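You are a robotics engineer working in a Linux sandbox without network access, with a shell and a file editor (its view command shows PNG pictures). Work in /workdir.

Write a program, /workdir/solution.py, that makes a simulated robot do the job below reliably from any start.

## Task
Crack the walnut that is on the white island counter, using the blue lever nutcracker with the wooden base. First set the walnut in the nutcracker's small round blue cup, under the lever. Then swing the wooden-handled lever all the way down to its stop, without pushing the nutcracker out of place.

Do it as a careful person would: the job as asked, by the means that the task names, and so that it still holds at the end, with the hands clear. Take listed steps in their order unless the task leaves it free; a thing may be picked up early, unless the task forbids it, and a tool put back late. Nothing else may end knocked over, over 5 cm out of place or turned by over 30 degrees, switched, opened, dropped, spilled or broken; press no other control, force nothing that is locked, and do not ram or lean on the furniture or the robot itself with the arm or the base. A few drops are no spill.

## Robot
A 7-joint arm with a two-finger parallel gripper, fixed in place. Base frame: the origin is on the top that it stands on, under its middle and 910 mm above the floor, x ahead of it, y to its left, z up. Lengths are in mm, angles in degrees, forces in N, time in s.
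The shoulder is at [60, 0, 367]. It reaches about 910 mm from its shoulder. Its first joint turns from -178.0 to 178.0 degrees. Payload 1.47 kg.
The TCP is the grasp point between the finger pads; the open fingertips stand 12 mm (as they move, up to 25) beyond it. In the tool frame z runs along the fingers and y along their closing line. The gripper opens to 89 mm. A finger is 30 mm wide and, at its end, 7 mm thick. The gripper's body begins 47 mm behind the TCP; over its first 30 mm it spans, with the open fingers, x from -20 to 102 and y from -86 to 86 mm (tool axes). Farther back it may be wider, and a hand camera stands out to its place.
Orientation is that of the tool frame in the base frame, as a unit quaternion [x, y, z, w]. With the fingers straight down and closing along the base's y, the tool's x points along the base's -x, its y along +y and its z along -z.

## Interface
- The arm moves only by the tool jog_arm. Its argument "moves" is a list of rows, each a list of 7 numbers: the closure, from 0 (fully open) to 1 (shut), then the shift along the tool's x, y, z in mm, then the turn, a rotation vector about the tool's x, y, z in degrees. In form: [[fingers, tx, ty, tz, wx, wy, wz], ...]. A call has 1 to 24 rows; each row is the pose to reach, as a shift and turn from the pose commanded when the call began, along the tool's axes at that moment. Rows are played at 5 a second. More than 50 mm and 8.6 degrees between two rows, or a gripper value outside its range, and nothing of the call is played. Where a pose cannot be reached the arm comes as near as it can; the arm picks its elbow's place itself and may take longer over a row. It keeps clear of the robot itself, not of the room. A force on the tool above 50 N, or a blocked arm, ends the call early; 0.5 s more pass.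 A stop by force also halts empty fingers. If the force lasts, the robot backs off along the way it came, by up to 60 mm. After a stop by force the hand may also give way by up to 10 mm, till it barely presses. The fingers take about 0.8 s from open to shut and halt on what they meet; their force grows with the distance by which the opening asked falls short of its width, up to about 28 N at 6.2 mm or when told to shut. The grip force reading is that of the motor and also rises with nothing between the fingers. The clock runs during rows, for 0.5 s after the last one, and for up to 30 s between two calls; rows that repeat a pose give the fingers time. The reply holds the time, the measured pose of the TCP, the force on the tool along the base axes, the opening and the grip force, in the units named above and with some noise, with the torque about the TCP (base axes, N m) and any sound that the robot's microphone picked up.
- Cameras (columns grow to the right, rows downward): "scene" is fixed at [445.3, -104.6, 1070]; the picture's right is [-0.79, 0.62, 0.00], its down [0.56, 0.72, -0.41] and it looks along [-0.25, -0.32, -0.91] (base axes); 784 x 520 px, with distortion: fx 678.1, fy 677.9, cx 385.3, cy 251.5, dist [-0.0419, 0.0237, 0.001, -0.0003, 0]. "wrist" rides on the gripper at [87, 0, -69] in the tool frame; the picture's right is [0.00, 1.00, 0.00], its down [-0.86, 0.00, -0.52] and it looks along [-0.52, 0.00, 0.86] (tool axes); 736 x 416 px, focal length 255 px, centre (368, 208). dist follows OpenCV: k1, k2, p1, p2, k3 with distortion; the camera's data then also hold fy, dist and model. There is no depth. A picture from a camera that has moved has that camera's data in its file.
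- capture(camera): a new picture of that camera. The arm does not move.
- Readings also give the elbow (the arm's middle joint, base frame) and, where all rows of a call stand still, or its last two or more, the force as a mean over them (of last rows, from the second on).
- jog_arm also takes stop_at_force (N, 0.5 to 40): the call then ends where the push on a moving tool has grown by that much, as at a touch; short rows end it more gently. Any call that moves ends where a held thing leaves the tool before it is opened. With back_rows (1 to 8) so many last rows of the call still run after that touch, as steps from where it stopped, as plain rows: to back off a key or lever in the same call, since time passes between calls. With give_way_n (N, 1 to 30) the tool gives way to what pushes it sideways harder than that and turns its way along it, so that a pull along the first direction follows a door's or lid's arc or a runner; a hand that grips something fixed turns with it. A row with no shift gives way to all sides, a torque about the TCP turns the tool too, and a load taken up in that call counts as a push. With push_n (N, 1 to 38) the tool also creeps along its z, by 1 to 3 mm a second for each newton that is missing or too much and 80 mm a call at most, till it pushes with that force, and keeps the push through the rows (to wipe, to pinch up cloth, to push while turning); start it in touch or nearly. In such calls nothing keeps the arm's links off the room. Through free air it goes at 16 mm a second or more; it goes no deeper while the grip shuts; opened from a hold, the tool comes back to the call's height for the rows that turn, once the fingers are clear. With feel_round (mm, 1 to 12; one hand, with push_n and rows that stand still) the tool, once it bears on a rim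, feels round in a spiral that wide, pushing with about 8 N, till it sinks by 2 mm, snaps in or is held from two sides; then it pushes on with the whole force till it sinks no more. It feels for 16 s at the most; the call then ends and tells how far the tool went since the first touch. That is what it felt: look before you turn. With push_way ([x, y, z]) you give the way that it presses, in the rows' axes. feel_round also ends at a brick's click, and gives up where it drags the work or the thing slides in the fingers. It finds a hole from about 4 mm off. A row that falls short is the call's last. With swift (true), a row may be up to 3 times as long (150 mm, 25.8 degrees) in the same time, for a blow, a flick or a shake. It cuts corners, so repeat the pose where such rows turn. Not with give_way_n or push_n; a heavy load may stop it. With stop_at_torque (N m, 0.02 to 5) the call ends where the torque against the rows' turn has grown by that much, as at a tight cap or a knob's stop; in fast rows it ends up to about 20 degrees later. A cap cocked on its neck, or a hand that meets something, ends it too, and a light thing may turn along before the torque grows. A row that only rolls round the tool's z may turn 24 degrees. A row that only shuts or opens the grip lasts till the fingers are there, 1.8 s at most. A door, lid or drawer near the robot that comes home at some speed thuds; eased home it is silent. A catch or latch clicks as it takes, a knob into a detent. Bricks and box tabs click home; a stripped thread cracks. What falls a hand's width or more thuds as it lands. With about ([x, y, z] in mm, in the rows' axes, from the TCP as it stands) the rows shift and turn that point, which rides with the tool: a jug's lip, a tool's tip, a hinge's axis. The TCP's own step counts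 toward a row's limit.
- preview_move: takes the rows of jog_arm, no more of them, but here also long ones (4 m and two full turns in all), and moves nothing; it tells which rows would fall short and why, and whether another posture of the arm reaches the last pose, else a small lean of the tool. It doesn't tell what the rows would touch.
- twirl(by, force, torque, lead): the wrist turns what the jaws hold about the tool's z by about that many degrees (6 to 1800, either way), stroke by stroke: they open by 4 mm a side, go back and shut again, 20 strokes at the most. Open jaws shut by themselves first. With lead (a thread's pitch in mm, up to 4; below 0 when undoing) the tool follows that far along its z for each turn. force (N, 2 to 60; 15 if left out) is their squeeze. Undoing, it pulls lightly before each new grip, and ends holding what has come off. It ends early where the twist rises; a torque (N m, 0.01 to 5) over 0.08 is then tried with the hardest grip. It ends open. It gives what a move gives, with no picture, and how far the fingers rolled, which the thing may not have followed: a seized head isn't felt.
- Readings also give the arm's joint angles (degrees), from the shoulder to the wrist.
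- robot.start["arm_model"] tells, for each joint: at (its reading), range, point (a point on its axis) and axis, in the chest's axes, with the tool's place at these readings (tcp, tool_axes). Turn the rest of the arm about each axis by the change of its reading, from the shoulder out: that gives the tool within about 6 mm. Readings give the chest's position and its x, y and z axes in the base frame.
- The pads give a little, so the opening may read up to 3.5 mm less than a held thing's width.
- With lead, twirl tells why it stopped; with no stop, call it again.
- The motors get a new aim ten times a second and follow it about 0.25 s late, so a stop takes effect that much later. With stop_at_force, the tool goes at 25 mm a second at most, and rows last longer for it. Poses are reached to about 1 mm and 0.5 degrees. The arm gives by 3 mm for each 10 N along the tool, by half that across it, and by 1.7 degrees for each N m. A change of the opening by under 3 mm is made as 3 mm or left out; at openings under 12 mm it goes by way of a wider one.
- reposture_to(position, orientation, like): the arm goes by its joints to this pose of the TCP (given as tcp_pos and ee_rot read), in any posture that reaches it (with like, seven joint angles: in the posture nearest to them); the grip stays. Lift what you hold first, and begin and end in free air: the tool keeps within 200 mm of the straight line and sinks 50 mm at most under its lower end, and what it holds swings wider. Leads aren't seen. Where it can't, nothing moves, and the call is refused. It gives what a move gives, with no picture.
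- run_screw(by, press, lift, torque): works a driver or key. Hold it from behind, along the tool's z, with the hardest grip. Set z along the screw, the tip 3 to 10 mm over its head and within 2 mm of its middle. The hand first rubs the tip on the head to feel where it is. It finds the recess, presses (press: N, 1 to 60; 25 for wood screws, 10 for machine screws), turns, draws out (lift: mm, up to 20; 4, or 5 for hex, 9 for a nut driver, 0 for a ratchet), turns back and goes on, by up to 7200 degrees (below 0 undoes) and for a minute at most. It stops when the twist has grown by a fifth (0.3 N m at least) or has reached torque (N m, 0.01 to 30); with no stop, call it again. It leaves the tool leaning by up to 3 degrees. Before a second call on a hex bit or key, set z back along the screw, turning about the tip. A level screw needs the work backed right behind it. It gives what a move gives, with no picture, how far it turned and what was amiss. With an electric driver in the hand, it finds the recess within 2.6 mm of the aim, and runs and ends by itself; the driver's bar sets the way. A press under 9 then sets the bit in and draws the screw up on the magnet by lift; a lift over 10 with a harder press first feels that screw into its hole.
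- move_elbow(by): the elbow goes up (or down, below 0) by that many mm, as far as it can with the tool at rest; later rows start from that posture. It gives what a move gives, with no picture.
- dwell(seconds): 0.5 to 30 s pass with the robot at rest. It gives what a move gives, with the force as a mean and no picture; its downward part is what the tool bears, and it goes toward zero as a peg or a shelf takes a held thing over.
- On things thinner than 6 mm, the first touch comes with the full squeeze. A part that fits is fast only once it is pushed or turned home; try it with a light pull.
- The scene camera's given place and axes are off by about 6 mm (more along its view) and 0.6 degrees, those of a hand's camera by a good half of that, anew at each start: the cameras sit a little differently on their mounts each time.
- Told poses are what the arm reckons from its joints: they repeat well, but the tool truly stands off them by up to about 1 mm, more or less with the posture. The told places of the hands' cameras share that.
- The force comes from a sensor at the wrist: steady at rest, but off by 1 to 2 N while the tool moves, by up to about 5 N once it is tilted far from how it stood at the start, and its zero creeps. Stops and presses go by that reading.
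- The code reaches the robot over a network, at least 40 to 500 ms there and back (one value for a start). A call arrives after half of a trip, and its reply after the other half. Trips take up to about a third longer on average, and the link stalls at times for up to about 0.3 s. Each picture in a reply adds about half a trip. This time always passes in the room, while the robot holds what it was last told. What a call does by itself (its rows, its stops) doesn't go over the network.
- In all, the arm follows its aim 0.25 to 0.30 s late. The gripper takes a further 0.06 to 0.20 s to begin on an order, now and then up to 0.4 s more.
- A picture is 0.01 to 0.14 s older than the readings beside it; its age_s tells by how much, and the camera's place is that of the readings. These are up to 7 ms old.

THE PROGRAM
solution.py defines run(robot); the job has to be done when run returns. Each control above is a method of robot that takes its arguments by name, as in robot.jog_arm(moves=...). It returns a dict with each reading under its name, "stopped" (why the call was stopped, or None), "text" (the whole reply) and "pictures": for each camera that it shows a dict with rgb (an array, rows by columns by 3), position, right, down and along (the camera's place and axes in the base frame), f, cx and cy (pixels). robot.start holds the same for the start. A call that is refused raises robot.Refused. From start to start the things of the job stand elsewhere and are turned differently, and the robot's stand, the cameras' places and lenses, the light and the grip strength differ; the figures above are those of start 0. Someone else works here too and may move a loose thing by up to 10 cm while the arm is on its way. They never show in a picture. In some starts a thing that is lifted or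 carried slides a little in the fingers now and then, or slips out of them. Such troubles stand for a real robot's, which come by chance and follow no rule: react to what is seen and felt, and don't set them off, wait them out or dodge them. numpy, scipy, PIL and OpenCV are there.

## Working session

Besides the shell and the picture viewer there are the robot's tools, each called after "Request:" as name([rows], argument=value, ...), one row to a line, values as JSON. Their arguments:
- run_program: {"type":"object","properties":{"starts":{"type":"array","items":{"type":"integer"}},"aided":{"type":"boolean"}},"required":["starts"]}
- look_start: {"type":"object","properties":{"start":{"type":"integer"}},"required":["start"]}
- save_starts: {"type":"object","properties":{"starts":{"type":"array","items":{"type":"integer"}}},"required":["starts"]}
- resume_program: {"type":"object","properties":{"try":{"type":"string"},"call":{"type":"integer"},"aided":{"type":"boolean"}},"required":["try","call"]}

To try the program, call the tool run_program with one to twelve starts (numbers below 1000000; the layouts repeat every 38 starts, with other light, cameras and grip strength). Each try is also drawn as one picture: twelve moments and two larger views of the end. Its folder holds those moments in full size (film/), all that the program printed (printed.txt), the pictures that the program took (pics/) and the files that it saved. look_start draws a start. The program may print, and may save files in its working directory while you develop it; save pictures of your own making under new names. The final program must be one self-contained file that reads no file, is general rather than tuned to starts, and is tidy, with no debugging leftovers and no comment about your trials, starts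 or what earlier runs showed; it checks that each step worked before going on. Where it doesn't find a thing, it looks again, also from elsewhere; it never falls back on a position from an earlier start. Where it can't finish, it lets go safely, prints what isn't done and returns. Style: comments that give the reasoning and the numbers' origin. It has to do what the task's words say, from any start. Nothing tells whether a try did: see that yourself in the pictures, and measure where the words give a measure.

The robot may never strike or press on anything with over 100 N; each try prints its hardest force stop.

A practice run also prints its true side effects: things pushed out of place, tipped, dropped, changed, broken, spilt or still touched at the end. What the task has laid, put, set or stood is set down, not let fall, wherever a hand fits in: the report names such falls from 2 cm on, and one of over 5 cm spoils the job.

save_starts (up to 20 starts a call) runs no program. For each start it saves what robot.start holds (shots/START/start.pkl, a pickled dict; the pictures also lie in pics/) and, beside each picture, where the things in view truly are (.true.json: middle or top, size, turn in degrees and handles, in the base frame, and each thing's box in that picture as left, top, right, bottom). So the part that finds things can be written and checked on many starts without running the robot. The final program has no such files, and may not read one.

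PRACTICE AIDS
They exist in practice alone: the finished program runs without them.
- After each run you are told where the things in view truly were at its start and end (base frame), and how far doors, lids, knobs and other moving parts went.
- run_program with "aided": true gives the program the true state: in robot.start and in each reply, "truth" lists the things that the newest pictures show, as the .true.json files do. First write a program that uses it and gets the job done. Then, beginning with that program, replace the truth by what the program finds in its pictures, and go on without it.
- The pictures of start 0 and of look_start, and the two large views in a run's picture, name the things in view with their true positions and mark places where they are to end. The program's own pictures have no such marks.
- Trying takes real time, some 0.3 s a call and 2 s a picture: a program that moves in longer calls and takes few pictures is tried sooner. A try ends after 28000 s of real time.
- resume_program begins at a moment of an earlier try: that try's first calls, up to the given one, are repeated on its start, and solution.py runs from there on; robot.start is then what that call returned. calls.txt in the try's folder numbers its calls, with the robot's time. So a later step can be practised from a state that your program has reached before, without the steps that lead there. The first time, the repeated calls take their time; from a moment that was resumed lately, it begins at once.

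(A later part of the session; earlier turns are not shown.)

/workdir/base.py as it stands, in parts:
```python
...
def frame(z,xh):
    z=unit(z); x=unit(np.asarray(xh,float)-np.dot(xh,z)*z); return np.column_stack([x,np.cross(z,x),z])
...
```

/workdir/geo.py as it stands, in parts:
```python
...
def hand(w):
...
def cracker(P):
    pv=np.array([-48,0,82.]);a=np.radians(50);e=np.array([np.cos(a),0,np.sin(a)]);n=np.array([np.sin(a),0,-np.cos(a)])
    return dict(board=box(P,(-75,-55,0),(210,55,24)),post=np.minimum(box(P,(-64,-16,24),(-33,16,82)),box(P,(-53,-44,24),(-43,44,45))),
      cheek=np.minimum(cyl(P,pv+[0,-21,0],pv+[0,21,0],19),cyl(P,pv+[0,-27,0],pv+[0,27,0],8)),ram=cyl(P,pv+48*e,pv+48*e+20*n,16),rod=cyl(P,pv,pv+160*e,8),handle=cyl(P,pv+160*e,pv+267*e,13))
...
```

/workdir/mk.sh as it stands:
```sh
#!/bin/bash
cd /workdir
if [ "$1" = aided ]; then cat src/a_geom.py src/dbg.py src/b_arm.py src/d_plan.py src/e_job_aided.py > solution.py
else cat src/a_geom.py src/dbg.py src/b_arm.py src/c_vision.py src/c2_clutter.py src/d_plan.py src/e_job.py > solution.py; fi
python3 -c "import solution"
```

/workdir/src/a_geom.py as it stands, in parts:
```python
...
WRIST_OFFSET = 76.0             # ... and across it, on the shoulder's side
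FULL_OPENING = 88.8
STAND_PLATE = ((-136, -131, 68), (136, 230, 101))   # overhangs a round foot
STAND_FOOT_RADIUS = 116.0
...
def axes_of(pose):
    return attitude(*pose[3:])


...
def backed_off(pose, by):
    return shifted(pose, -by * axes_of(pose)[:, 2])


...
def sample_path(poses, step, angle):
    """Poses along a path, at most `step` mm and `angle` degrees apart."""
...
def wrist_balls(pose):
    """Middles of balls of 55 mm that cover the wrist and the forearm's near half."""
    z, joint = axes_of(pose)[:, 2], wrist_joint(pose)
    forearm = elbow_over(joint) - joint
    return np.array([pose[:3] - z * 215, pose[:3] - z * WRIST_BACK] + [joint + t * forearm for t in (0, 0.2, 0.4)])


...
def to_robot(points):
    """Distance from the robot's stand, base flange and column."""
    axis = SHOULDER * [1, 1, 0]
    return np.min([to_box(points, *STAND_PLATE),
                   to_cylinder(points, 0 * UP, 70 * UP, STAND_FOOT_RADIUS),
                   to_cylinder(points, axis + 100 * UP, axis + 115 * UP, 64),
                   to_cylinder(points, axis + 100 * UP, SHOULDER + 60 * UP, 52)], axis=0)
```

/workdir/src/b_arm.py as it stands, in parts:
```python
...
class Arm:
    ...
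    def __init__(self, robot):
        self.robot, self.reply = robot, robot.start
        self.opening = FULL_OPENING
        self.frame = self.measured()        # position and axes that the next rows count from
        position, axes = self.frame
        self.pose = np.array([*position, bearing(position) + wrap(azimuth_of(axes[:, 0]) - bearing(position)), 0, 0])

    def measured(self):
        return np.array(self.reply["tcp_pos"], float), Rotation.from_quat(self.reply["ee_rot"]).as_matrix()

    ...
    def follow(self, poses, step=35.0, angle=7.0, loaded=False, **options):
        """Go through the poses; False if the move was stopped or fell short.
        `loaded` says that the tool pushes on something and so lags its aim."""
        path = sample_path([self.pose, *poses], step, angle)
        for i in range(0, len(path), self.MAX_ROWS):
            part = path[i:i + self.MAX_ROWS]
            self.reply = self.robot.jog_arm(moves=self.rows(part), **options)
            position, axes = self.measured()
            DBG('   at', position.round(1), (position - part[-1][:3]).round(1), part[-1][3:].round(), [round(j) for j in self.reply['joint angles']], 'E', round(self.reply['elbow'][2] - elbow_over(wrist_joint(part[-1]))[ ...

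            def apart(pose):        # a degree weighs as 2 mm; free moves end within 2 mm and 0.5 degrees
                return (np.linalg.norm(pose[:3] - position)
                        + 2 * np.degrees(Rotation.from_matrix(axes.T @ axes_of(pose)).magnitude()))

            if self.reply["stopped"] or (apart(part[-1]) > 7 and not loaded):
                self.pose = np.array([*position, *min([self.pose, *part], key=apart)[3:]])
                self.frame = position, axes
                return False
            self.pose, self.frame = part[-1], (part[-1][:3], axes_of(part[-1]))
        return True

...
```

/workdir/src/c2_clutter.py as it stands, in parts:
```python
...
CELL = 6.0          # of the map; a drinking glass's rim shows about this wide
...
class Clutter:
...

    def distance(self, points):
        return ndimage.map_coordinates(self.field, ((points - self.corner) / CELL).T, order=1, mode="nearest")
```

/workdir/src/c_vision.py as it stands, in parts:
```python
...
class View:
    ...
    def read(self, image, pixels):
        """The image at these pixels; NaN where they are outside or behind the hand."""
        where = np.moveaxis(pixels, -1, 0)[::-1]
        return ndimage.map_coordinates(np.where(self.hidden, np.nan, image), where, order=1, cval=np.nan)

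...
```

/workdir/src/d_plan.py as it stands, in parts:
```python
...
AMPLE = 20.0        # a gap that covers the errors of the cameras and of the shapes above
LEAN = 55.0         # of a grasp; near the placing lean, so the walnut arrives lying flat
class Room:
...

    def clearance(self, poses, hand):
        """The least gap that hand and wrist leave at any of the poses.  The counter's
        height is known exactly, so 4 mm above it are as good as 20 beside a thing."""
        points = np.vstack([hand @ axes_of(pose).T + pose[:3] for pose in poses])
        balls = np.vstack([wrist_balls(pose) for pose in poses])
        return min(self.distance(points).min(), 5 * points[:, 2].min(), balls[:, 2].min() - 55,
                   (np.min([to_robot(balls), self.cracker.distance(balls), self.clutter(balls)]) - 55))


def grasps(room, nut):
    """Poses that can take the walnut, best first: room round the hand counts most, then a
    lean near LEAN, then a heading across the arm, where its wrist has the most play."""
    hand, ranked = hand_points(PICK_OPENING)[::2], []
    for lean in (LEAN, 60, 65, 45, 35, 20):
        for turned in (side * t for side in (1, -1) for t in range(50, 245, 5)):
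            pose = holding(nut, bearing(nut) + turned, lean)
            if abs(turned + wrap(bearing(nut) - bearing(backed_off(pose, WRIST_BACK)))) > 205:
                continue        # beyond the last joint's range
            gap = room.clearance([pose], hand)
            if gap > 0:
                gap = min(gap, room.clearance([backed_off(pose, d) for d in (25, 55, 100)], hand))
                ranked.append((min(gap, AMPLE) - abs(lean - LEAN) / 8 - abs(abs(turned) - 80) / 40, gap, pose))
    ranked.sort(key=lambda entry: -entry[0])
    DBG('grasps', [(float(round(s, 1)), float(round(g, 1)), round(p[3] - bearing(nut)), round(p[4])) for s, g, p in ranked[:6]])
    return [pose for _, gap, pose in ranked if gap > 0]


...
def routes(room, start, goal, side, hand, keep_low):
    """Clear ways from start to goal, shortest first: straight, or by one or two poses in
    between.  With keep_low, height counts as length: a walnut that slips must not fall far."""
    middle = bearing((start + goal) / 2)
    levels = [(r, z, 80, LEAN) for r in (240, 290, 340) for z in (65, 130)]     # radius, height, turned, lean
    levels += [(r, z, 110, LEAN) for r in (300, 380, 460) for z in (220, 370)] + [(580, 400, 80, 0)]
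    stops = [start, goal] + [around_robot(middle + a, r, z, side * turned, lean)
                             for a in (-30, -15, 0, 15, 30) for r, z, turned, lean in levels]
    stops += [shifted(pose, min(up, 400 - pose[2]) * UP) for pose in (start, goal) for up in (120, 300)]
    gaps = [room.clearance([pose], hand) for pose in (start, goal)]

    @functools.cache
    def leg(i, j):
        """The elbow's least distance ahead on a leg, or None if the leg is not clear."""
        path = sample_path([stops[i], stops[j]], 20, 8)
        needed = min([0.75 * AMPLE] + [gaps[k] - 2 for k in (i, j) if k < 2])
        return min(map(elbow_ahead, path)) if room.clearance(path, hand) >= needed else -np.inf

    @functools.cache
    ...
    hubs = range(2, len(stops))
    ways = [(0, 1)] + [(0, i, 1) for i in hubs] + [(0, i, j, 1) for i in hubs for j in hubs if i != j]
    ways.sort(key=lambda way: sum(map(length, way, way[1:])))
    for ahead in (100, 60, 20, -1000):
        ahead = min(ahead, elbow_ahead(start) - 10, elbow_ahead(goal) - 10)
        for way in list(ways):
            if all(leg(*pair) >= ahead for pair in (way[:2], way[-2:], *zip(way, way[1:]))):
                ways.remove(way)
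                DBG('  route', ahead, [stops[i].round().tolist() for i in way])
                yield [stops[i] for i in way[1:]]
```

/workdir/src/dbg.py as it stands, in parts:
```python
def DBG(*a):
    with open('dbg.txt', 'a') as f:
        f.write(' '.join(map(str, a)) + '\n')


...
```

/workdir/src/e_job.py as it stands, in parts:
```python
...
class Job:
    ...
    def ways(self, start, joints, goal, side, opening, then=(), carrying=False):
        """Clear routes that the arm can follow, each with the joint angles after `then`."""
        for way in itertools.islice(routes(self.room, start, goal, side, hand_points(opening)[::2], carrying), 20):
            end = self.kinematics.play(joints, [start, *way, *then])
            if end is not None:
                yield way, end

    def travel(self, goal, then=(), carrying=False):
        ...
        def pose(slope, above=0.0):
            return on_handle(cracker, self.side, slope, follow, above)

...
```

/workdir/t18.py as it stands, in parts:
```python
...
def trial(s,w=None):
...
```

```bash
cd /workdir && python3 - <<'E'
import re
def sub(f,a,b):
    s=open(f).read(); assert s.count(a)==1,(f,a,s.count(a)); open(f,'w').write(s.replace(a,b))
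sub('src/b_arm.py','''        self.frame = self.measured()
        self.pose = np.array([*self.frame[0], *pose[3:]])
        DBG('   repost', self.pose, self.reply['joint angles'])
''','''        self.frame = self.measured() if self.reply["stopped"] else (pose[:3], axes_of(pose))
        self.pose = np.array([*self.frame[0], *pose[3:]])
        DBG('   repost', self.pose.round(), self.reply['joint angles'])
''')
sub('src/b_arm.py','apart(part[-1]) > 7 and','apart(part[-1]) > 10 and')
sub('src/c2_clutter.py','''        return ndimage.map_coordinates(self.field, ((points - self.corner) / CELL).T, order=1, mode="nearest")''',
'''        within = ndimage.map_coordinates(self.field, ((points - self.corner) / CELL).T, order=1, mode="nearest")
        return np.maximum(within, points[:, 2] - CELL * self.LEVELS)''')
sub('src/d_plan.py','''    def clearance(self, poses, hand):
        """The least gap that hand and wrist leave at any of the poses.  The counter's
        height is known exactly, so 4 mm above it are as good as 20 beside a thing."""
        points = np.vstack([hand @ axes_of(pose).T + pose[:3] for pose in poses])
        balls = np.vstack([wrist_balls(pose) for pose in poses])
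        return min(self.distance(points).min(), 5 * points[:, 2].min(), balls[:, 2].min() - 55,
                   (np.min([to_robot(balls), self.cracker.distance(balls), self.clutter(balls)]) - 55))
''','''    def gaps(self, poses, hand):
        """The least gap that hand and wrist leave at each of the poses.  The counter's height is
        known exactly, so 4 mm above it are as good as 20 beside a thing.  Things other than the
        nutcracker are only roughly known and count as half as far from the hand."""
        points = np.vstack([hand @ axes_of(pose).T + pose[:3] for pose in poses])
        balls = np.vstack([wrist_balls(pose) for pose in poses])
        by_hand = np.min([to_robot(points), self.cracker.distance(points), self.clutter(points) / 2, 5 * points[:, 2]], 0)
        by_wrist = np.min([to_robot(balls), self.cracker.distance(balls), self.clutter(balls), balls[:, 2]], 0) - WRIST_RADIUS
        return np.minimum(by_hand.reshape(len(poses), -1).min(1), by_wrist.reshape(len(poses), -1).min(1))
''')
sub('src/d_plan.py','''    def distance(self, points):
        """Other things count as half as far away: their shapes are only roughly known."""
        return np.min([to_robot(points), self.cracker.distance(points), self.clutter(points) / 2], axis=0)

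''','')
sub('src/d_plan.py','''            gap = room.clearance([pose], hand)
            if gap > 0:
                gap = min(gap, room.clearance([backed_off(pose, d) for d in (25, 55, 100)], hand))''',
'''            [gap] = room.gaps([pose], hand)
            if gap > 0:
                gap = min(gap, *room.gaps([backed_off(pose, d) for d in (25, 55, 100)], hand))''')
sub('src/d_plan.py','''    gaps = [room.clearance([pose], hand) for pose in (start, goal)]
''','''    end_gaps = room.gaps([start, goal], hand)
    if end_gaps[1] < 0:
        return
''')
sub('src/d_plan.py','''        """The elbow's least distance ahead on a leg, or None if the leg is not clear."""
        path = sample_path([stops[i], stops[j]], 20, 8)
        needed = min([0.75 * AMPLE] + [gaps[k] - 2 for k in (i, j) if k < 2])
        return min(map(elbow_ahead, path)) if room.clearance(path, hand) >= needed else -np.inf
''','''        """The elbow's least distance ahead on a leg; minus infinity if the leg is not clear.
        Near a tight start or goal a smaller gap has to do; it widens by 1 mm in 12."""
        path = np.array(sample_path([stops[i], stops[j]], 20, 8))
        from_ends = np.linalg.norm(path[:, None] - [start, goal], axis=-1)
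        needed = np.minimum(0.75 * AMPLE, (end_gaps - 2 + from_ends / 12).min(1))
        return min(map(elbow_ahead, path)) if (room.gaps(path, hand) >= needed).all() else -np.inf
''')
sub('src/a_geom.py','''FULL_OPENING = 88.8
''','''WRIST_RADIUS = 55.0             # covers the wrist's housings and the forearm
FULL_OPENING = 88.8
''')
sub('src/a_geom.py','Middles of balls of 55 mm that cover','Middles of balls that cover')
E
./mk.sh; export OMP_NUM_THREADS=1; (python3 t18.py 0 > /tmp/a0.txt &  python3 t18.py 1 > /tmp/a1.txt; wait); sort -n /tmp/a0.txt /tmp/a1.txt | cut -c1-200
```

```text
0 [ 141. -199.] 10s 3(z400 J3 -1 J7 171) [g -89 55] 2(z60 J3 -19 J7 168) 1(z74 J3 -4 J7 171) 2(z74 J3 -4 J7 170) 3(z400 J3 -2 J7 88) f0.60 1(z400 J3 -1 J7 79) 1(z420 J3 0 J7 0) R
1 [ 212. -308.] 6s 3(z400 J3 20 J7 -157) [g 80 55] 2(z60 J3 23 J7 -159) 1(z74 J3 5 J7 -170) 2(z74 J3 5 J7 -170) 3(z400 J3 -1 J7 -91) f0.60 1(z400 J3 -3 J7 -80) 1(z420 J3 -4 J7 1) R
2 [ 120. -211.] 6s 3(z400 J3 11 J7 -167) [g 90 55] 2(z60 J3 18 J7 -167) 2(z74 J3 5 J7 -171) 2(z74 J3 5 J7 -171) 3(z400 J3 -1 J7 -91) f0.60 1(z400 J3 -3 J7 -80) 1(z420 J3 -3 J7 0) R
3 [  93. -196.] 5s 3(z400 J3 11 J7 -166) [g 110 55] 2(z60 J3 13 J7 -168) 2(z74 J3 5 J7 -171) 2(z74 J3 5 J7 -171) 3(z400 J3 -1 J7 -91) f0.60 1(z400 J3 -3 J7 -80) 1(z420 J3 -3 J7 0) R
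4 [  77. -159.] 6s 3(z400 J3 32 J7 -158) [g 140 55] 2(z60 J3 31 J7 -157) 1(z74 J3 13 J7 -171) 2(z74 J3 13 J7 -171) 3(z400 J3 7 J7 -90) f0.45 1(z400 J3 6 J7 -78) 1(z420 J3 4 J7 -1) R
5 [ 248. -212.] 7s 3(z400 J3 23 J7 -160) [g 80 55] 2(z60 J3 26 J7 -162) 2(z74 J3 5 J7 -170) 2(z74 J3 5 J7 -170) 3(z400 J3 -1 J7 -91) f0.60 1(z400 J3 -3 J7 -80) 1(z420 J3 -4 J7 0) R
6 [ 155. -276.] 5s 3(z400 J3 15 J7 -163) [g 80 55] 2(z60 J3 19 J7 -165) 1(z74 J3 13 J7 -171) 2(z74 J3 13 J7 -170) 3(z400 J3 6 J7 -89) f0.45 1(z400 J3 4 J7 -79) 1(z420 J3 2 J7 0) R
7 [ 163. -277.] 6s 3(z400 J3 16 J7 -162) [g 80 55] 2(z60 J3 19 J7 -165) 2(z74 J3 5 J7 -171) 2(z74 J3 5 J7 -171) 3(z400 J3 -1 J7 -91) f0.60 1(z400 J3 -3 J7 -80) 1(z420 J3 -3 J7 0) R
8 [ 143. -298.] 5s 3(z400 J3 14 J7 -161) [g 80 55] 2(z60 J3 18 J7 -164) 2(z74 J3 5 J7 -171) 2(z74 J3 5 J7 -171) 3(z400 J3 -1 J7 -91) f0.60 1(z400 J3 -3 J7 -80) 1(z420 J3 -3 J7 0) R
9 [ 240. -293.] 5s 3(z400 J3 22 J7 -156) [g 80 55] 2(z60 J3 25 J7 -158) 1(z74 J3 12 J7 -170) 2(z74 J3 13 J7 -170) 3(z400 J3 6 J7 -89) f0.45 1(z400 J3 4 J7 -79) 1(z420 J3 2 J7 0) R
10 [175.  -4.] 6s 3(z400 J3 38 J7 -157) [g 120 55] 2(z60 J3 36 J7 -155) 2(z130 J3 5 J7 -171) 2(z74 J3 5 J7 -171) 3(z400 J3 -1 J7 -91) f0.60 1(z400 J3 -3 J7 -80) 1(z420 J3 -3 J7 0) R
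11 [228. -69.] 6s 3(z400 J3 33 J7 -156) [g 115 55] 2(z60 J3 33 J7 -155) 2(z74 J3 5 J7 -171) 2(z74 J3 5 J7 -171) 3(z400 J3 -1 J7 -91) f0.60 1(z400 J3 -3 J7 -80) 1(z420 J3 -3 J7 0) R
12 [168. -10.] 6s 3(z220 J3 27 J7 -164) [g 135 55] 2(z60 J3 26 J7 -163) 1(z74 J3 5 J7 -171) 2(z74 J3 5 J7 -170) 3(z400 J3 -1 J7 -91) f0.60 1(z400 J3 -3 J7 -80) 1(z420 J3 -4 J7 0) R
13 [ 337. -171.] 4s 3(z400 J3 31 J7 -153) [g 80 55] 2(z60 J3 33 J7 -155) 1(z74 J3 13 J7 -171) 2(z74 J3 13 J7 -171) 3(z400 J3 6 J7 -89) f0.45 1(z400 J3 4 J7 -79) 1(z420 J3 2 J7 0) R
14 [  86. -158.] 5s 3(z400 J3 32 J7 -158) [g 135 55] 2(z60 J3 31 J7 -157) 1(z74 J3 13 J7 -171) 2(z74 J3 13 J7 -171) 3(z400 J3 7 J7 -90) f0.45 1(z400 J3 6 J7 -78) 1(z420 J3 4 J7 -1) R
15 [ 236. -377.] 4s 2(z400 J3 22 J7 -149) [g 80 55] 2(z60 J3 25 J7 -151) 1(z74 J3 5 J7 -171) 2(z74 J3 5 J7 -171) 3(z400 J3 -1 J7 -91) f0.60 1(z400 J3 -3 J7 -80) 1(z420 J3 -3 J7 0) R
16 [160. -21.] 12s 3(z220 J3 -19 J7 171) [g -215 65] 2(z51 J3 -18 J7 169) 2(z130 J3 -4 J7 170) 2(z74 J3 -4 J7 170) 3(z400 J3 -2 J7 88) f0.60 1(z400 J3 -1 J7 79) 1(z420 J3 0 J7 0) R
17 [ 258. -125.] 6s 3(z400 J3 28 J7 -158) [g 90 55] 2(z60 J3 30 J7 -159) 2(z74 J3 5 J7 -170) 2(z74 J3 5 J7 -170) 3(z400 J3 -1 J7 -91) f0.60 1(z400 J3 -3 J7 -80) 1(z420 J3 -4 J7 0) R
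18 [ 187. -110.] 11s 3(z400 J3 -6 J7 171) [g -130 55] 2(z60 J3 -11 J7 170) 1(z74 J3 -4 J7 170) 2(z74 J3 -4 J7 170) 3(z400 J3 -2 J7 88) f0.60 1(z400 J3 -1 J7 79) 1(z420 J3 0 J7 0) R
19 [ 313. -183.] 4s 3(z400 J3 29 J7 -155) [g 80 55] 2(z60 J3 32 J7 -157) 1(z74 J3 13 J7 -171) 2(z74 J3 13 J7 -171) 3(z400 J3 6 J7 -89) f0.45 1(z400 J3 4 J7 -79) 1(z420 J3 2 J7 0) R
20 [165. -42.] 5s 3(z400 J3 35 J7 -155) [g 150 65] 2(z51 J3 34 J7 -154) 1(z74 J3 12 J7 -170) 2(z74 J3 13 J7 -170) 3(z400 J3 6 J7 -89) f0.45 1(z400 J3 4 J7 -79) 1(z420 J3 2 J7 0) R
21 [  46. -193.] 5s 3(z400 J3 26 J7 -159) [g 125 55] 2(z60 J3 26 J7 -159) 1(z74 J3 19 J7 -170) 2(z74 J3 19 J7 -170) 2(z400 J3 17 J7 -87) f0.30 1(z400 J3 17 J7 -76) 1(z420 J3 14 J7 -3) R
22 [  27. -187.] 7s 3(z400 J3 -2 J7 170) [g -120 55] 2(z60 J3 -10 J7 169) 1(z74 J3 -9 J7 171) 2(z74 J3 -9 J7 170) 3(z400 J3 -7 J7 85) f0.45 1(z400 J3 -6 J7 78) 1(z420 J3 -4 J7 1) R
23 [ 284. -114.] 5s 3(z400 J3 30 J7 -159) [g 80 55] 2(z60 J3 33 J7 -161) 1(z74 J3 13 J7 -171) 2(z74 J3 13 J7 -170) 3(z400 J3 6 J7 -89) f0.45 1(z400 J3 4 J7 -79) 1(z420 J3 2 J7 0) R
24 [  86. -190.] 5s 3(z400 J3 11 J7 -167) [g 115 55] 2(z60 J3 13 J7 -168) 2(z74 J3 5 J7 -171) 2(z74 J3 5 J7 -171) 3(z400 J3 -1 J7 -91) f0.60 1(z400 J3 -3 J7 -80) 1(z420 J3 -3 J7 0) R
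25 [159. -59.] 5s 3(z400 J3 35 J7 -156) [g 165 65] 2(z51 J3 34 J7 -155) 1(z74 J3 12 J7 -170) 2(z74 J3 13 J7 -170) 3(z400 J3 6 J7 -89) f0.45 1(z400 J3 4 J7 -79) 1(z420 J3 2 J7 0) R
26 [ 233. -112.] 6s 3(z400 J3 30 J7 -156) [g 115 55] 2(z60 J3 30 J7 -156) 1(z74 J3 5 J7 -171) 2(z74 J3 5 J7 -171) 3(z400 J3 -1 J7 -91) f0.60 1(z400 J3 -3 J7 -80) 1(z420 J3 -3 J7 0) R
27 [ 203. -367.] 4s 2(z400 J3 19 J7 -153) [g 80 55] 2(z60 J3 22 J7 -155) 1(z74 J3 13 J7 -171) 2(z74 J3 13 J7 -171) 3(z400 J3 6 J7 -89) f0.45 1(z400 J3 4 J7 -79) 1(z420 J3 2 J7 0) R
28 [ 104. -243.] 7s 3(z400 J3 8 J7 -168) [g 80 55] 2(z60 J3 23 J7 -167) 2(z130 J3 5 J7 -170) 2(z74 J3 5 J7 -170) 3(z400 J3 -1 J7 -91) f0.60 1(z400 J3 -3 J7 -80) 1(z420 J3 -4 J7 1) R
29 [ 201. -247.] 5s 3(z400 J3 19 J7 -162) [g 80 55] 2(z60 J3 22 J7 -164) 1(z74 J3 13 J7 -171) 2(z74 J3 13 J7 -170) 3(z400 J3 6 J7 -89) f0.45 1(z400 J3 4 J7 -79) 1(z420 J3 2 J7 0) R
30 [ 304. -117.] 5s 3(z400 J3 31 J7 -157) [g 80 55] 2(z60 J3 34 J7 -159) 2(z74 J3 13 J7 -171) 2(z74 J3 13 J7 -171) 3(z400 J3 6 J7 -89) f0.45 1(z400 J3 4 J7 -79) 1(z420 J3 2 J7 0) R
31 [ 286. -148.] 6s 3(z400 J3 28 J7 -159) [g 80 55] 2(z60 J3 31 J7 -160) 2(z74 J3 5 J7 -170) 2(z74 J3 5 J7 -170) 3(z400 J3 -1 J7 -91) f0.60 1(z400 J3 -3 J7 -80) 1(z420 J3 -4 J7 0) R
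32 [  93. -170.] 4s 3(z400 J3 14 J7 -167) [g 125 55] 2(z60 J3 15 J7 -167) 1(z74 J3 13 J7 -171) 2(z74 J3 13 J7 -170) 3(z400 J3 6 J7 -89) f0.45 1(z400 J3 4 J7 -79) 1(z420 J3 2 J7 0) R
33 [165. -24.] 17s 3(z400 J3 34 J7 -158) [g 150 60] 2(z56 J3 32 J7 -157) 1(z74 J3 5 J7 -171) 2(z74 J3 5 J7 -170) 3(z400 J3 -1 J7 -91) f0.60 1(z400 J3 -3 J7 -80) 1(z420 J3 -4 J7 0) R
34 [  61. -191.] 6s 3(z400 J3 9 J7 -168) [g 120 55] 2(z60 J3 11 J7 -169) 2(z74 J3 5 J7 -170) 2(z74 J3 5 J7 -170) 3(z400 J3 -1 J7 -91) f0.60 1(z400 J3 -3 J7 -80) 1(z420 J3 -4 J7 0) R
35 [ 180. -193.] 5s 3(z400 J3 18 J7 -164) [g 90 55] 2(z60 J3 21 J7 -166) 1(z74 J3 13 J7 -171) 2(z74 J3 13 J7 -170) 3(z400 J3 6 J7 -89) f0.45 1(z400 J3 4 J7 -79) 1(z420 J3 2 J7 0) R
36 [ 229. -378.] 5s 2(z400 J3 22 J7 -150) [g 80 55] 2(z60 J3 24 J7 -151) 1(z74 J3 5 J7 -171) 2(z74 J3 5 J7 -171) 3(z400 J3 -1 J7 -91) f0.60 1(z400 J3 -3 J7 -80) 1(z420 J3 -3 J7 0) R
37 [ 180. -323.] 5s 3(z400 J3 18 J7 -157) [g 80 55] 2(z60 J3 21 J7 -160) 1(z74 J3 5 J7 -170) 2(z74 J3 5 J7 -170) 3(z400 J3 -1 J7 -91) f0.60 1(z400 J3 -3 J7 -80) 1(z420 J3 -4 J7 1) R
```

```bash
cd /workdir && python3 - <<'E'
def sub(f,a,b):
    s=open(f).read(); assert s.count(a)==1,(f,a,s.count(a)); open(f,'w').write(s.replace(a,b))
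sub('src/d_plan.py','''    levels = [(r, z, 80, LEAN) for r in (240, 290, 340) for z in (65, 130)]     # radius, height, turned, lean
''','''    low = ((65, 50), (65, 80), (65, 110), (90, 80), (130, 80)) if keep_low else ((65, 80), (130, 80))
    levels = [(r, z, turned, LEAN) for r in (240, 290, 340) for z, turned in low]   # radius, height, turned, lean
''')
E
./mk.sh; export OMP_NUM_THREADS=1; python3 -c "
from t18 import *
for s in (10,16,28,2,0,33): trial(s)" | cut -c1-150
```

```text
10 [175.  -4.] 6s 3(z400 J3 38 J7 -157) [g 120 55] 2(z60 J3 36 J7 -155) 2(z74 J3 5 J7 -171) 2(z74 J3 5 J7 -171) 3(z400 J3 -1 J7 -91) f0.60 1(z400 J3 -
16 [160. -21.] 12s 3(z220 J3 -19 J7 171) [g -215 65] 2(z51 J3 -18 J7 169) 2(z74 J3 -4 J7 170) 2(z74 J3 -4 J7 170) 3(z400 J3 -2 J7 88) f0.60 1(z400 J3 
28 [ 104. -243.] 7s 3(z400 J3 8 J7 -168) [g 80 55] 2(z60 J3 23 J7 -167) 2(z74 J3 5 J7 -170) 2(z74 J3 5 J7 -170) 3(z400 J3 -1 J7 -91) f0.60 1(z400 J3 -
2 [ 120. -211.] 6s 3(z400 J3 11 J7 -167) [g 90 55] 2(z60 J3 18 J7 -167) 2(z74 J3 5 J7 -171) 2(z74 J3 5 J7 -171) 3(z400 J3 -1 J7 -91) f0.60 1(z400 J3 -
0 [ 141. -199.] 10s 3(z400 J3 -1 J7 171) [g -89 55] 2(z60 J3 -19 J7 168) 1(z74 J3 -4 J7 171) 2(z74 J3 -4 J7 170) 3(z400 J3 -2 J7 88) f0.60 1(z400 J3 -
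33 [165. -24.] 17s 3(z400 J3 34 J7 -158) [g 150 60] 2(z56 J3 32 J7 -157) 1(z74 J3 5 J7 -171) 2(z74 J3 5 J7 -170) 3(z400 J3 -1 J7 -91) f0.60 1(z400 J3 
```

```bash
cd /workdir && python3 - <<'E'
def sub(f,a,b):
    s=open(f).read(); assert s.count(a)==1,(f,a,s.count(a)); open(f,'w').write(s.replace(a,b))
sub('src/d_plan.py',"""                DBG('  route', ahead, [stops[i].round().tolist() for i in way])
""","")
sub('src/e_job.py',"""            if end is not None:
                yield way, end""","""            if end is not None:
                DBG('  route', [p.round().tolist() for p in way])
                yield way, end""")
E
./mk.sh; python3 -c "import solution"
```

```text
(no output)
```

Request:
run_program(starts=[52,53,54,55,56,57,58,59,60,61,62,63])

```text
start 52: the program ran to its end; ended at 166 s after 73 calls; force stops 0; side effects: none; picture: runs/025_start52/film.png
truly, at the start (base frame, mm): walnut middle [86.0, -158.0, 15.0], turned 41.0 degrees; nutcracker anvil top [30.0, -600.0, 32.0], turned -180.0 degrees; nutcracker lever middle [30.0, -544.0, 204.0], turned to -0.0 degrees (shut 0.0, open 55.0)
truly, at the end (base frame, mm): nutcracker anvil top [30.0, -600.0, 32.0], turned -180.0 degrees; nutcracker lever middle [30.0, -544.0, 204.0], turned to -0.0 degrees (shut 0.0, open 55.0); nutcracker middle [30.0, -533.0, 51.0], turned -180.0 degrees; batter jug middle [233.0, -500.0, 63.0], turned -150.0 degrees
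truly, parts that move: nutcracker lever turns from 0 (shut) to 55 (open) degrees: -0 at the start, -0 to 55 on the way, -0 at the end; citrus press lever turns from 0 (shut) to 55 (open) degrees: -0 at the start, -0 to -0 on the way, -0 at the end; cookie mold drawer slides from 0 (shut) to 316 (open) mm: 0 at the start, 0 to 0 on the way, 0 at the end; napkin drawer slides from 0 (shut) to 316 (open) mm: 0 at the start, 0 to 0 on the way, 0 at the end; waffle iron switch turns from 0 (shut) to 44 (open) degrees: -0 at the start, -0 to -0 on the way, -0 at the end; waffle iron lid turns from 0 (shut) to 102 (open) degrees: -0 at the start, -0 to -0 on the way, -0 at the end
The walnut is cracked: the lever has been down to its stop.

start 53: the program ran to its end; ended at 149 s after 72 calls; force stops 0; side effects: none; picture: runs/025_start53/film.png
truly, at the start (base frame, mm): walnut middle [236.0, -377.0, 15.0], turned 66.0 degrees; nutcracker anvil top [446.0, -403.0, 32.0], turned -135.0 degrees; nutcracker lever middle [406.0, -364.0, 204.0], turned to -0.0 degrees (shut 0.0, open 55.0)
truly, at the end (base frame, mm): nutcracker anvil top [446.0, -403.0, 32.0], turned -135.0 degrees; nutcracker lever middle [406.0, -364.0, 204.0], turned to -0.0 degrees (shut 0.0, open 55.0); nutcracker middle [398.0, -355.0, 51.0], turned -135.0 degrees; batter jug middle [518.0, -188.0, 63.0], turned -105.0 degrees
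truly, parts that move: nutcracker lever turns from 0 (shut) to 55 (open) degrees: -0 at the start, -0 to 55 on the way, -0 at the end; waffle iron lid turns from 0 (shut) to 102 (open) degrees: -0 at the start, -0 to -0 on the way, -0 at the end; citrus press lever turns from 0 (shut) to 55 (open) degrees: -0 at the start, -0 to -0 on the way, -0 at the end; napkin drawer slides from 0 (shut) to 316 (open) mm: 0 at the start, 0 to 0 on the way, 0 at the end; waffle iron switch turns from 0 (shut) to 44 (open) degrees: -0 at the start, -0 to -0 on the way, -0 at the end
The walnut is cracked: the lever has been down to its stop.

start 54: the program ran to its end; ended at 154 s after 75 calls; force stops 0; side effects: none; picture: runs/025_start54/film.png
truly, at the start (base frame, mm): walnut middle [160.0, -21.0, 15.0], turned -79.0 degrees; nutcracker anvil top [445.0, -403.0, 32.0], turned -135.0 degrees; nutcracker lever middle [406.0, -364.0, 204.0], turned to -0.0 degrees (shut 0.0, open 55.0)
truly, at the end (base frame, mm): nutcracker lever middle [406.0, -364.0, 204.0], turned to -0.0 degrees (shut 0.0, open 55.0); nutcracker middle [398.0, -355.0, 51.0], turned -135.0 degrees; batter jug middle [518.0, -188.0, 63.0], turned -105.0 degrees
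truly, parts that move: nutcracker lever turns from 0 (shut) to 55 (open) degrees: -0 at the start, -0 to 55 on the way, -0 at the end; waffle iron lid turns from 0 (shut) to 102 (open) degrees: -0 at the start, -0 to -0 on the way, -0 at the end; citrus press lever turns from 0 (shut) to 55 (open) degrees: -0 at the start, -0 to -0 on the way, -0 at the end; napkin drawer slides from 0 (shut) to 316 (open) mm: 0 at the start, 0 to 0 on the way, 0 at the end; cookie mold drawer slides from 0 (shut) to 316 (open) mm: 0 at the start, 0 to 0 on the way, 0 at the end; waffle iron switch turns from 0 (shut) to 44 (open) degrees: -0 at the start, -0 to -0 on the way, -0 at the end
The walnut is cracked: the lever has been down to its stop.

start 55: the program ran to its end; ended at 153 s after 81 calls; force stops 0; side effects: none; picture: runs/025_start55/film.png
truly, at the start (base frame, mm): walnut middle [258.0, -125.0, 15.0], turned -164.0 degrees; nutcracker anvil top [445.0, -403.0, 32.0], turned -135.0 degrees; nutcracker lever middle [406.0, -364.0, 204.0], turned to -0.0 degrees (shut 0.0, open 55.0); nutcracker middle [398.0, -355.0, 51.0], turned -135.0 degrees; batter jug middle [518.0, -188.0, 63.0], turned -105.0 degrees
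truly, at the end (base frame, mm): nutcracker anvil top [446.0, -403.0, 32.0], turned -135.0 degrees; nutcracker lever middle [406.0, -364.0, 204.0], turned to -0.0 degrees (shut 0.0, open 55.0); nutcracker middle [398.0, -355.0, 51.0], turned -135.0 degrees; batter jug middle [518.0, -188.0, 63.0], turned -105.0 degrees
truly, parts that move: nutcracker lever turns from 0 (shut) to 55 (open) degrees: -0 at the start, -0 to 55 on the way, -0 at the end; waffle iron lid turns from 0 (shut) to 102 (open) degrees: -0 at the start, -0 to -0 on the way, -0 at the end; citrus press lever turns from 0 (shut) to 55 (open) degrees: -0 at the start, -0 to -0 on the way, -0 at the end; napkin drawer slides from 0 (shut) to 316 (open) mm: 0 at the start, 0 to 0 on the way, 0 at the end; cookie mold drawer slides from 0 (shut) to 316 (open) mm: 0 at the start, 0 to 0 on the way, 0 at the end; waffle iron switch turns from 0 (shut) to 44 (open) degrees: -0 at the start, -0 to -0 on the way, -0 at the end
The walnut is cracked: the lever has been down to its stop.

start 56: the program ran to its end; ended at 257 s after 122 calls; force stops 0; side effects: none; picture: runs/025_start56/film.png
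truly, at the start (base frame, mm): walnut middle [187.0, -110.0, 15.0], turned -24.0 degrees; nutcracker anvil top [446.0, -403.0, 32.0], turned -135.0 degrees; nutcracker lever middle [406.0, -364.0, 204.0], turned to -0.0 degrees (shut 0.0, open 55.0)
truly, at the end (base frame, mm): nutcracker anvil top [446.0, -403.0, 32.0], turned -135.0 degrees; nutcracker lever middle [406.0, -364.0, 204.0], turned to -0.0 degrees (shut 0.0, open 55.0); nutcracker middle [398.0, -355.0, 51.0], turned -135.0 degrees; batter jug middle [518.0, -188.0, 63.0], turned -105.0 degrees
truly, parts that move: nutcracker lever turns from 0 (shut) to 55 (open) degrees: -0 at the start, -0 to 55 on the way, -0 at the end; waffle iron lid turns from 0 (shut) to 102 (open) degrees: -0 at the start, -0 to -0 on the way, -0 at the end; citrus press lever turns from 0 (shut) to 55 (open) degrees: -0 at the start, -0 to -0 on the way, -0 at the end; napkin drawer slides from 0 (shut) to 316 (open) mm: 0 at the start, 0 to 0 on the way, 0 at the end; cookie mold drawer slides from 0 (shut) to 316 (open) mm: 0 at the start, 0 to 0 on the way, 0 at the end; waffle iron switch turns from 0 (shut) to 44 (open) degrees: -0 at the start, -0 to -0 on the way, -0 at the end
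The walnut is cracked: the lever has been down to its stop.

start 57: the program ran to its end; ended at 169 s after 82 calls; force stops 0; side effects: none; picture: runs/025_start57/film.png
truly, at the start (base frame, mm): walnut middle [313.0, -183.0, 15.0], turned -35.0 degrees; nutcracker anvil top [481.0, -438.0, 32.0], turned -135.0 degrees; nutcracker lever middle [442.0, -399.0, 204.0], turned to -0.0 degrees (shut 0.0, open 55.0)
truly, at the end (base frame, mm): nutcracker anvil top [481.0, -438.0, 32.0], turned -135.0 degrees; nutcracker lever middle [442.0, -399.0, 204.0], turned to -0.0 degrees (shut 0.0, open 55.0); nutcracker middle [433.0, -391.0, 51.0], turned -135.0 degrees; batter jug middle [554.0, -224.0, 63.0], turned -105.0 degrees
truly, parts that move: nutcracker lever turns from 0 (shut) to 55 (open) degrees: -0 at the start, -0 to 55 on the way, -0 at the end; citrus press lever turns from 0 (shut) to 55 (open) degrees: -0 at the start, -0 to -0 on the way, -0 at the end; napkin drawer slides from 0 (shut) to 316 (open) mm: 0 at the start, 0 to 0 on the way, 0 at the end; cookie mold drawer slides from 0 (shut) to 316 (open) mm: 0 at the start, 0 to 0 on the way, 0 at the end; waffle iron switch turns from 0 (shut) to 44 (open) degrees: -0 at the start, -0 to -0 on the way, -0 at the end; waffle iron lid turns from 0 (shut) to 102 (open) degrees: -0 at the start, -0 to -0 on the way, -0 at the end
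The walnut is cracked: the lever has been down to its stop.

start 58: the program ran to its end; ended at 159 s after 74 calls; force stops 0; side effects: none; picture: runs/025_start58/film.png
truly, at the start (base frame, mm): walnut middle [165.0, -42.0, 15.0], turned 93.0 degrees; nutcracker anvil top [481.0, -438.0, 32.0], turned -135.0 degrees; nutcracker lever middle [442.0, -399.0, 204.0], turned to -0.0 degrees (shut 0.0, open 55.0); batter jug middle [554.0, -224.0, 63.0], turned -105.0 degrees
truly, at the end (base frame, mm): nutcracker anvil top [481.0, -438.0, 32.0], turned -135.0 degrees; nutcracker lever middle [442.0, -399.0, 204.0], turned to -0.0 degrees (shut 0.0, open 55.0); nutcracker middle [433.0, -391.0, 51.0], turned -135.0 degrees; batter jug middle [554.0, -224.0, 63.0], turned -105.0 degrees
truly, parts that move: nutcracker lever turns from 0 (shut) to 55 (open) degrees: -0 at the start, -0 to 55 on the way, -0 at the end; citrus press lever turns from 0 (shut) to 55 (open) degrees: -0 at the start, -0 to -0 on the way, -0 at the end; cookie mold drawer slides from 0 (shut) to 316 (open) mm: 0 at the start, 0 to 0 on the way, 0 at the end; napkin drawer slides from 0 (shut) to 316 (open) mm: 0 at the start, 0 to 0 on the way, 0 at the end; ramekin drawer slides from 0 (shut) to 316 (open) mm: 0 at the start, 0 to 0 on the way, 0 at the end; waffle iron switch turns from 0 (shut) to 44 (open) degrees: -0 at the start, -0 to -0 on the way, -0 at the end; waffle iron lid turns from 0 (shut) to 102 (open) degrees: -0 at the start, -0 to -0 on the way, -0 at the end
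The walnut is cracked: the lever has been down to its stop.

start 59: the program ran to its end; ended at 137 s after 73 calls; force stops 0; side effects: none; picture: runs/025_start59/film.png
truly, at the start (base frame, mm): walnut middle [46.0, -193.0, 15.0], turned -104.0 degrees; nutcracker anvil top [30.0, -650.0, 32.0], turned 180.0 degrees; nutcracker lever middle [30.0, -594.0, 204.0], turned to -0.0 degrees (shut 0.0, open 55.0); nutcracker middle [30.0, -583.0, 51.0], turned 180.0 degrees
truly, at the end (base frame, mm): nutcracker anvil top [30.0, -650.0, 32.0], turned 180.0 degrees; nutcracker lever middle [30.0, -594.0, 204.0], turned to -0.0 degrees (shut 0.0, open 55.0); batter jug middle [233.0, -550.0, 63.0], turned -150.0 degrees; nutcracker middle [30.0, -583.0, 51.0], turned 180.0 degrees
truly, parts that move: nutcracker lever turns from 0 (shut) to 55 (open) degrees: -0 at the start, -0 to 55 on the way, -0 at the end; citrus press lever turns from 0 (shut) to 55 (open) degrees: -0 at the start, -0 to -0 on the way, -0 at the end; cookie mold drawer slides from 0 (shut) to 316 (open) mm: 0 at the start, 0 to 0 on the way, 0 at the end; napkin drawer slides from 0 (shut) to 316 (open) mm: 0 at the start, 0 to 0 on the way, 0 at the end; waffle iron switch turns from 0 (shut) to 44 (open) degrees: -0 at the start, -0 to -0 on the way, -0 at the end; waffle iron lid turns from 0 (shut) to 102 (open) degrees: -0 at the start, -0 to -0 on the way, -0 at the end
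The walnut is cracked: the lever has been down to its stop.

start 60: the program ran to its end; ended at 150 s after 73 calls; force stops 0; side effects: none; picture: runs/025_start60/film.png
truly, at the start (base frame, mm): walnut middle [27.0, -187.0, 15.0], turned 38.0 degrees; nutcracker anvil top [30.0, -600.0, 32.0], turned 180.0 degrees; nutcracker lever middle [30.0, -544.0, 204.0], turned to -0.0 degrees (shut 0.0, open 55.0)
truly, at the end (base frame, mm): nutcracker anvil top [30.0, -600.0, 32.0], turned 180.0 degrees; nutcracker lever middle [30.0, -544.0, 204.0], turned to -0.0 degrees (shut 0.0, open 55.0); nutcracker middle [30.0, -533.0, 51.0], turned 180.0 degrees; batter jug middle [233.0, -500.0, 63.0], turned -150.0 degrees
truly, parts that move: nutcracker lever turns from 0 (shut) to 55 (open) degrees: -0 at the start, -0 to 55 on the way, -0 at the end; citrus press lever turns from 0 (shut) to 55 (open) degrees: -0 at the start, -0 to -0 on the way, -0 at the end; cookie mold drawer slides from 0 (shut) to 316 (open) mm: 0 at the start, 0 to 0 on the way, 0 at the end; napkin drawer slides from 0 (shut) to 316 (open) mm: 0 at the start, 0 to 0 on the way, 0 at the end; waffle iron switch turns from 0 (shut) to 44 (open) degrees: -0 at the start, -0 to -0 on the way, -0 at the end; waffle iron lid turns from 0 (shut) to 102 (open) degrees: -0 at the start, -0 to -0 on the way, -0 at the end
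The walnut is cracked: the lever has been down to its stop.

start 61: the program ran to its end; ended at 144 s after 73 calls; force stops 0; side effects: none; picture: runs/025_start61/film.png
truly, at the start (base frame, mm): walnut middle [284.0, -114.0, 15.0], turned -80.0 degrees; nutcracker anvil top [481.0, -438.0, 32.0], turned -135.0 degrees; nutcracker lever middle [442.0, -399.0, 204.0], turned to -0.0 degrees (shut 0.0, open 55.0); citrus press lever middle [229.0, 257.0, 339.0], turned to -0.0 degrees (shut 0.0, open 55.0); canister lid middle [672.0, 177.0, 202.0], turned -45.0 degrees; orange half middle [378.0, 46.0, 18.0], turned -45.0 degrees; small tumbler middle [269.0, 14.0, 45.0], turned -45.0 degrees
truly, at the end (base frame, mm): nutcracker anvil top [481.0, -438.0, 32.0], turned -135.0 degrees; nutcracker lever middle [442.0, -399.0, 204.0], turned to -0.0 degrees (shut 0.0, open 55.0); nutcracker middle [433.0, -391.0, 51.0], turned -135.0 degrees; batter jug middle [554.0, -224.0, 63.0], turned -105.0 degrees
truly, parts that move: nutcracker lever turns from 0 (shut) to 55 (open) degrees: -0 at the start, -0 to 55 on the way, -0 at the end; citrus press lever turns from 0 (shut) to 55 (open) degrees: -0 at the start, -0 to -0 on the way, -0 at the end; cookie mold drawer slides from 0 (shut) to 316 (open) mm: 0 at the start, 0 to 0 on the way, 0 at the end; napkin drawer slides from 0 (shut) to 316 (open) mm: 0 at the start, 0 to 0 on the way, 0 at the end; waffle iron switch turns from 0 (shut) to 44 (open) degrees: -0 at the start, -0 to -0 on the way, -0 at the end; waffle iron lid turns from 0 (shut) to 102 (open) degrees: -0 at the start, -0 to -0 on the way, -0 at the end
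The walnut is cracked: the lever has been down to its stop.

start 62: the program ran to its end; ended at 147 s after 73 calls; force stops 0; side effects: none; picture: runs/025_start62/film.png
truly, at the start (base frame, mm): walnut middle [86.0, -190.0, 15.0], turned -15.0 degrees; nutcracker anvil top [446.0, -403.0, 32.0], turned -135.0 degrees; nutcracker lever middle [406.0, -364.0, 204.0], turned to -0.0 degrees (shut 0.0, open 55.0)
truly, at the end (base frame, mm): nutcracker anvil top [446.0, -403.0, 32.0], turned -135.0 degrees; nutcracker lever middle [406.0, -364.0, 204.0], turned to -0.0 degrees (shut 0.0, open 55.0); nutcracker middle [398.0, -355.0, 51.0], turned -135.0 degrees; batter jug middle [518.0, -188.0, 63.0], turned -105.0 degrees
truly, parts that move: nutcracker lever turns from 0 (shut) to 55 (open) degrees: -0 at the start, -0 to 55 on the way, -0 at the end; waffle iron lid turns from 0 (shut) to 102 (open) degrees: -0 at the start, -0 to -0 on the way, -0 at the end; citrus press lever turns from 0 (shut) to 55 (open) degrees: -0 at the start, -0 to -0 on the way, -0 at the end; cookie mold drawer slides from 0 (shut) to 316 (open) mm: 0 at the start, 0 to 0 on the way, 0 at the end; napkin drawer slides from 0 (shut) to 316 (open) mm: 0 at the start, 0 to 0 on the way, 0 at the end; ramekin drawer slides from 0 (shut) to 316 (open) mm: 0 at the start, 0 to 0 on the way, 0 at the end; waffle iron switch turns from 0 (shut) to 44 (open) degrees: -0 at the start, -0 to -0 on the way, -0 at the end
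The walnut is cracked: the lever has been down to its stop.

start 63: the program ran to its end; ended at 162 s after 81 calls; force stops 0; side effects: none; picture: runs/025_start63/film.png
truly, at the start (base frame, mm): walnut middle [159.0, -59.0, 15.0], turned -164.0 degrees; nutcracker anvil top [481.0, -438.0, 32.0], turned -135.0 degrees; nutcracker lever middle [442.0, -399.0, 204.0], turned to -0.0 degrees (shut 0.0, open 55.0)
truly, at the end (base frame, mm): nutcracker anvil top [481.0, -438.0, 32.0], turned -135.0 degrees; nutcracker lever middle [442.0, -399.0, 204.0], turned to -0.0 degrees (shut 0.0, open 55.0); nutcracker middle [433.0, -391.0, 51.0], turned -135.0 degrees; batter jug middle [554.0, -224.0, 63.0], turned -105.0 degrees
truly, parts that move: nutcracker lever turns from 0 (shut) to 55 (open) degrees: -0 at the start, -0 to 55 on the way, -0 at the end; citrus press lever turns from 0 (shut) to 55 (open) degrees: -0 at the start, -0 to -0 on the way, -0 at the end; cookie mold drawer slides from 0 (shut) to 316 (open) mm: 0 at the start, 0 to 0 on the way, 0 at the end; napkin drawer slides from 0 (shut) to 316 (open) mm: 0 at the start, 0 to 0 on the way, 0 at the end; ramekin drawer slides from 0 (shut) to 316 (open) mm: 0 at the start, 0 to 0 on the way, 0 at the end; waffle iron switch turns from 0 (shut) to 44 (open) degrees: -0 at the start, -0 to -0 on the way, -0 at the end; waffle iron lid turns from 0 (shut) to 102 (open) degrees: -0 at the start, -0 to -0 on the way, -0 at the end
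The walnut is cracked: the lever has been down to its stop.
```

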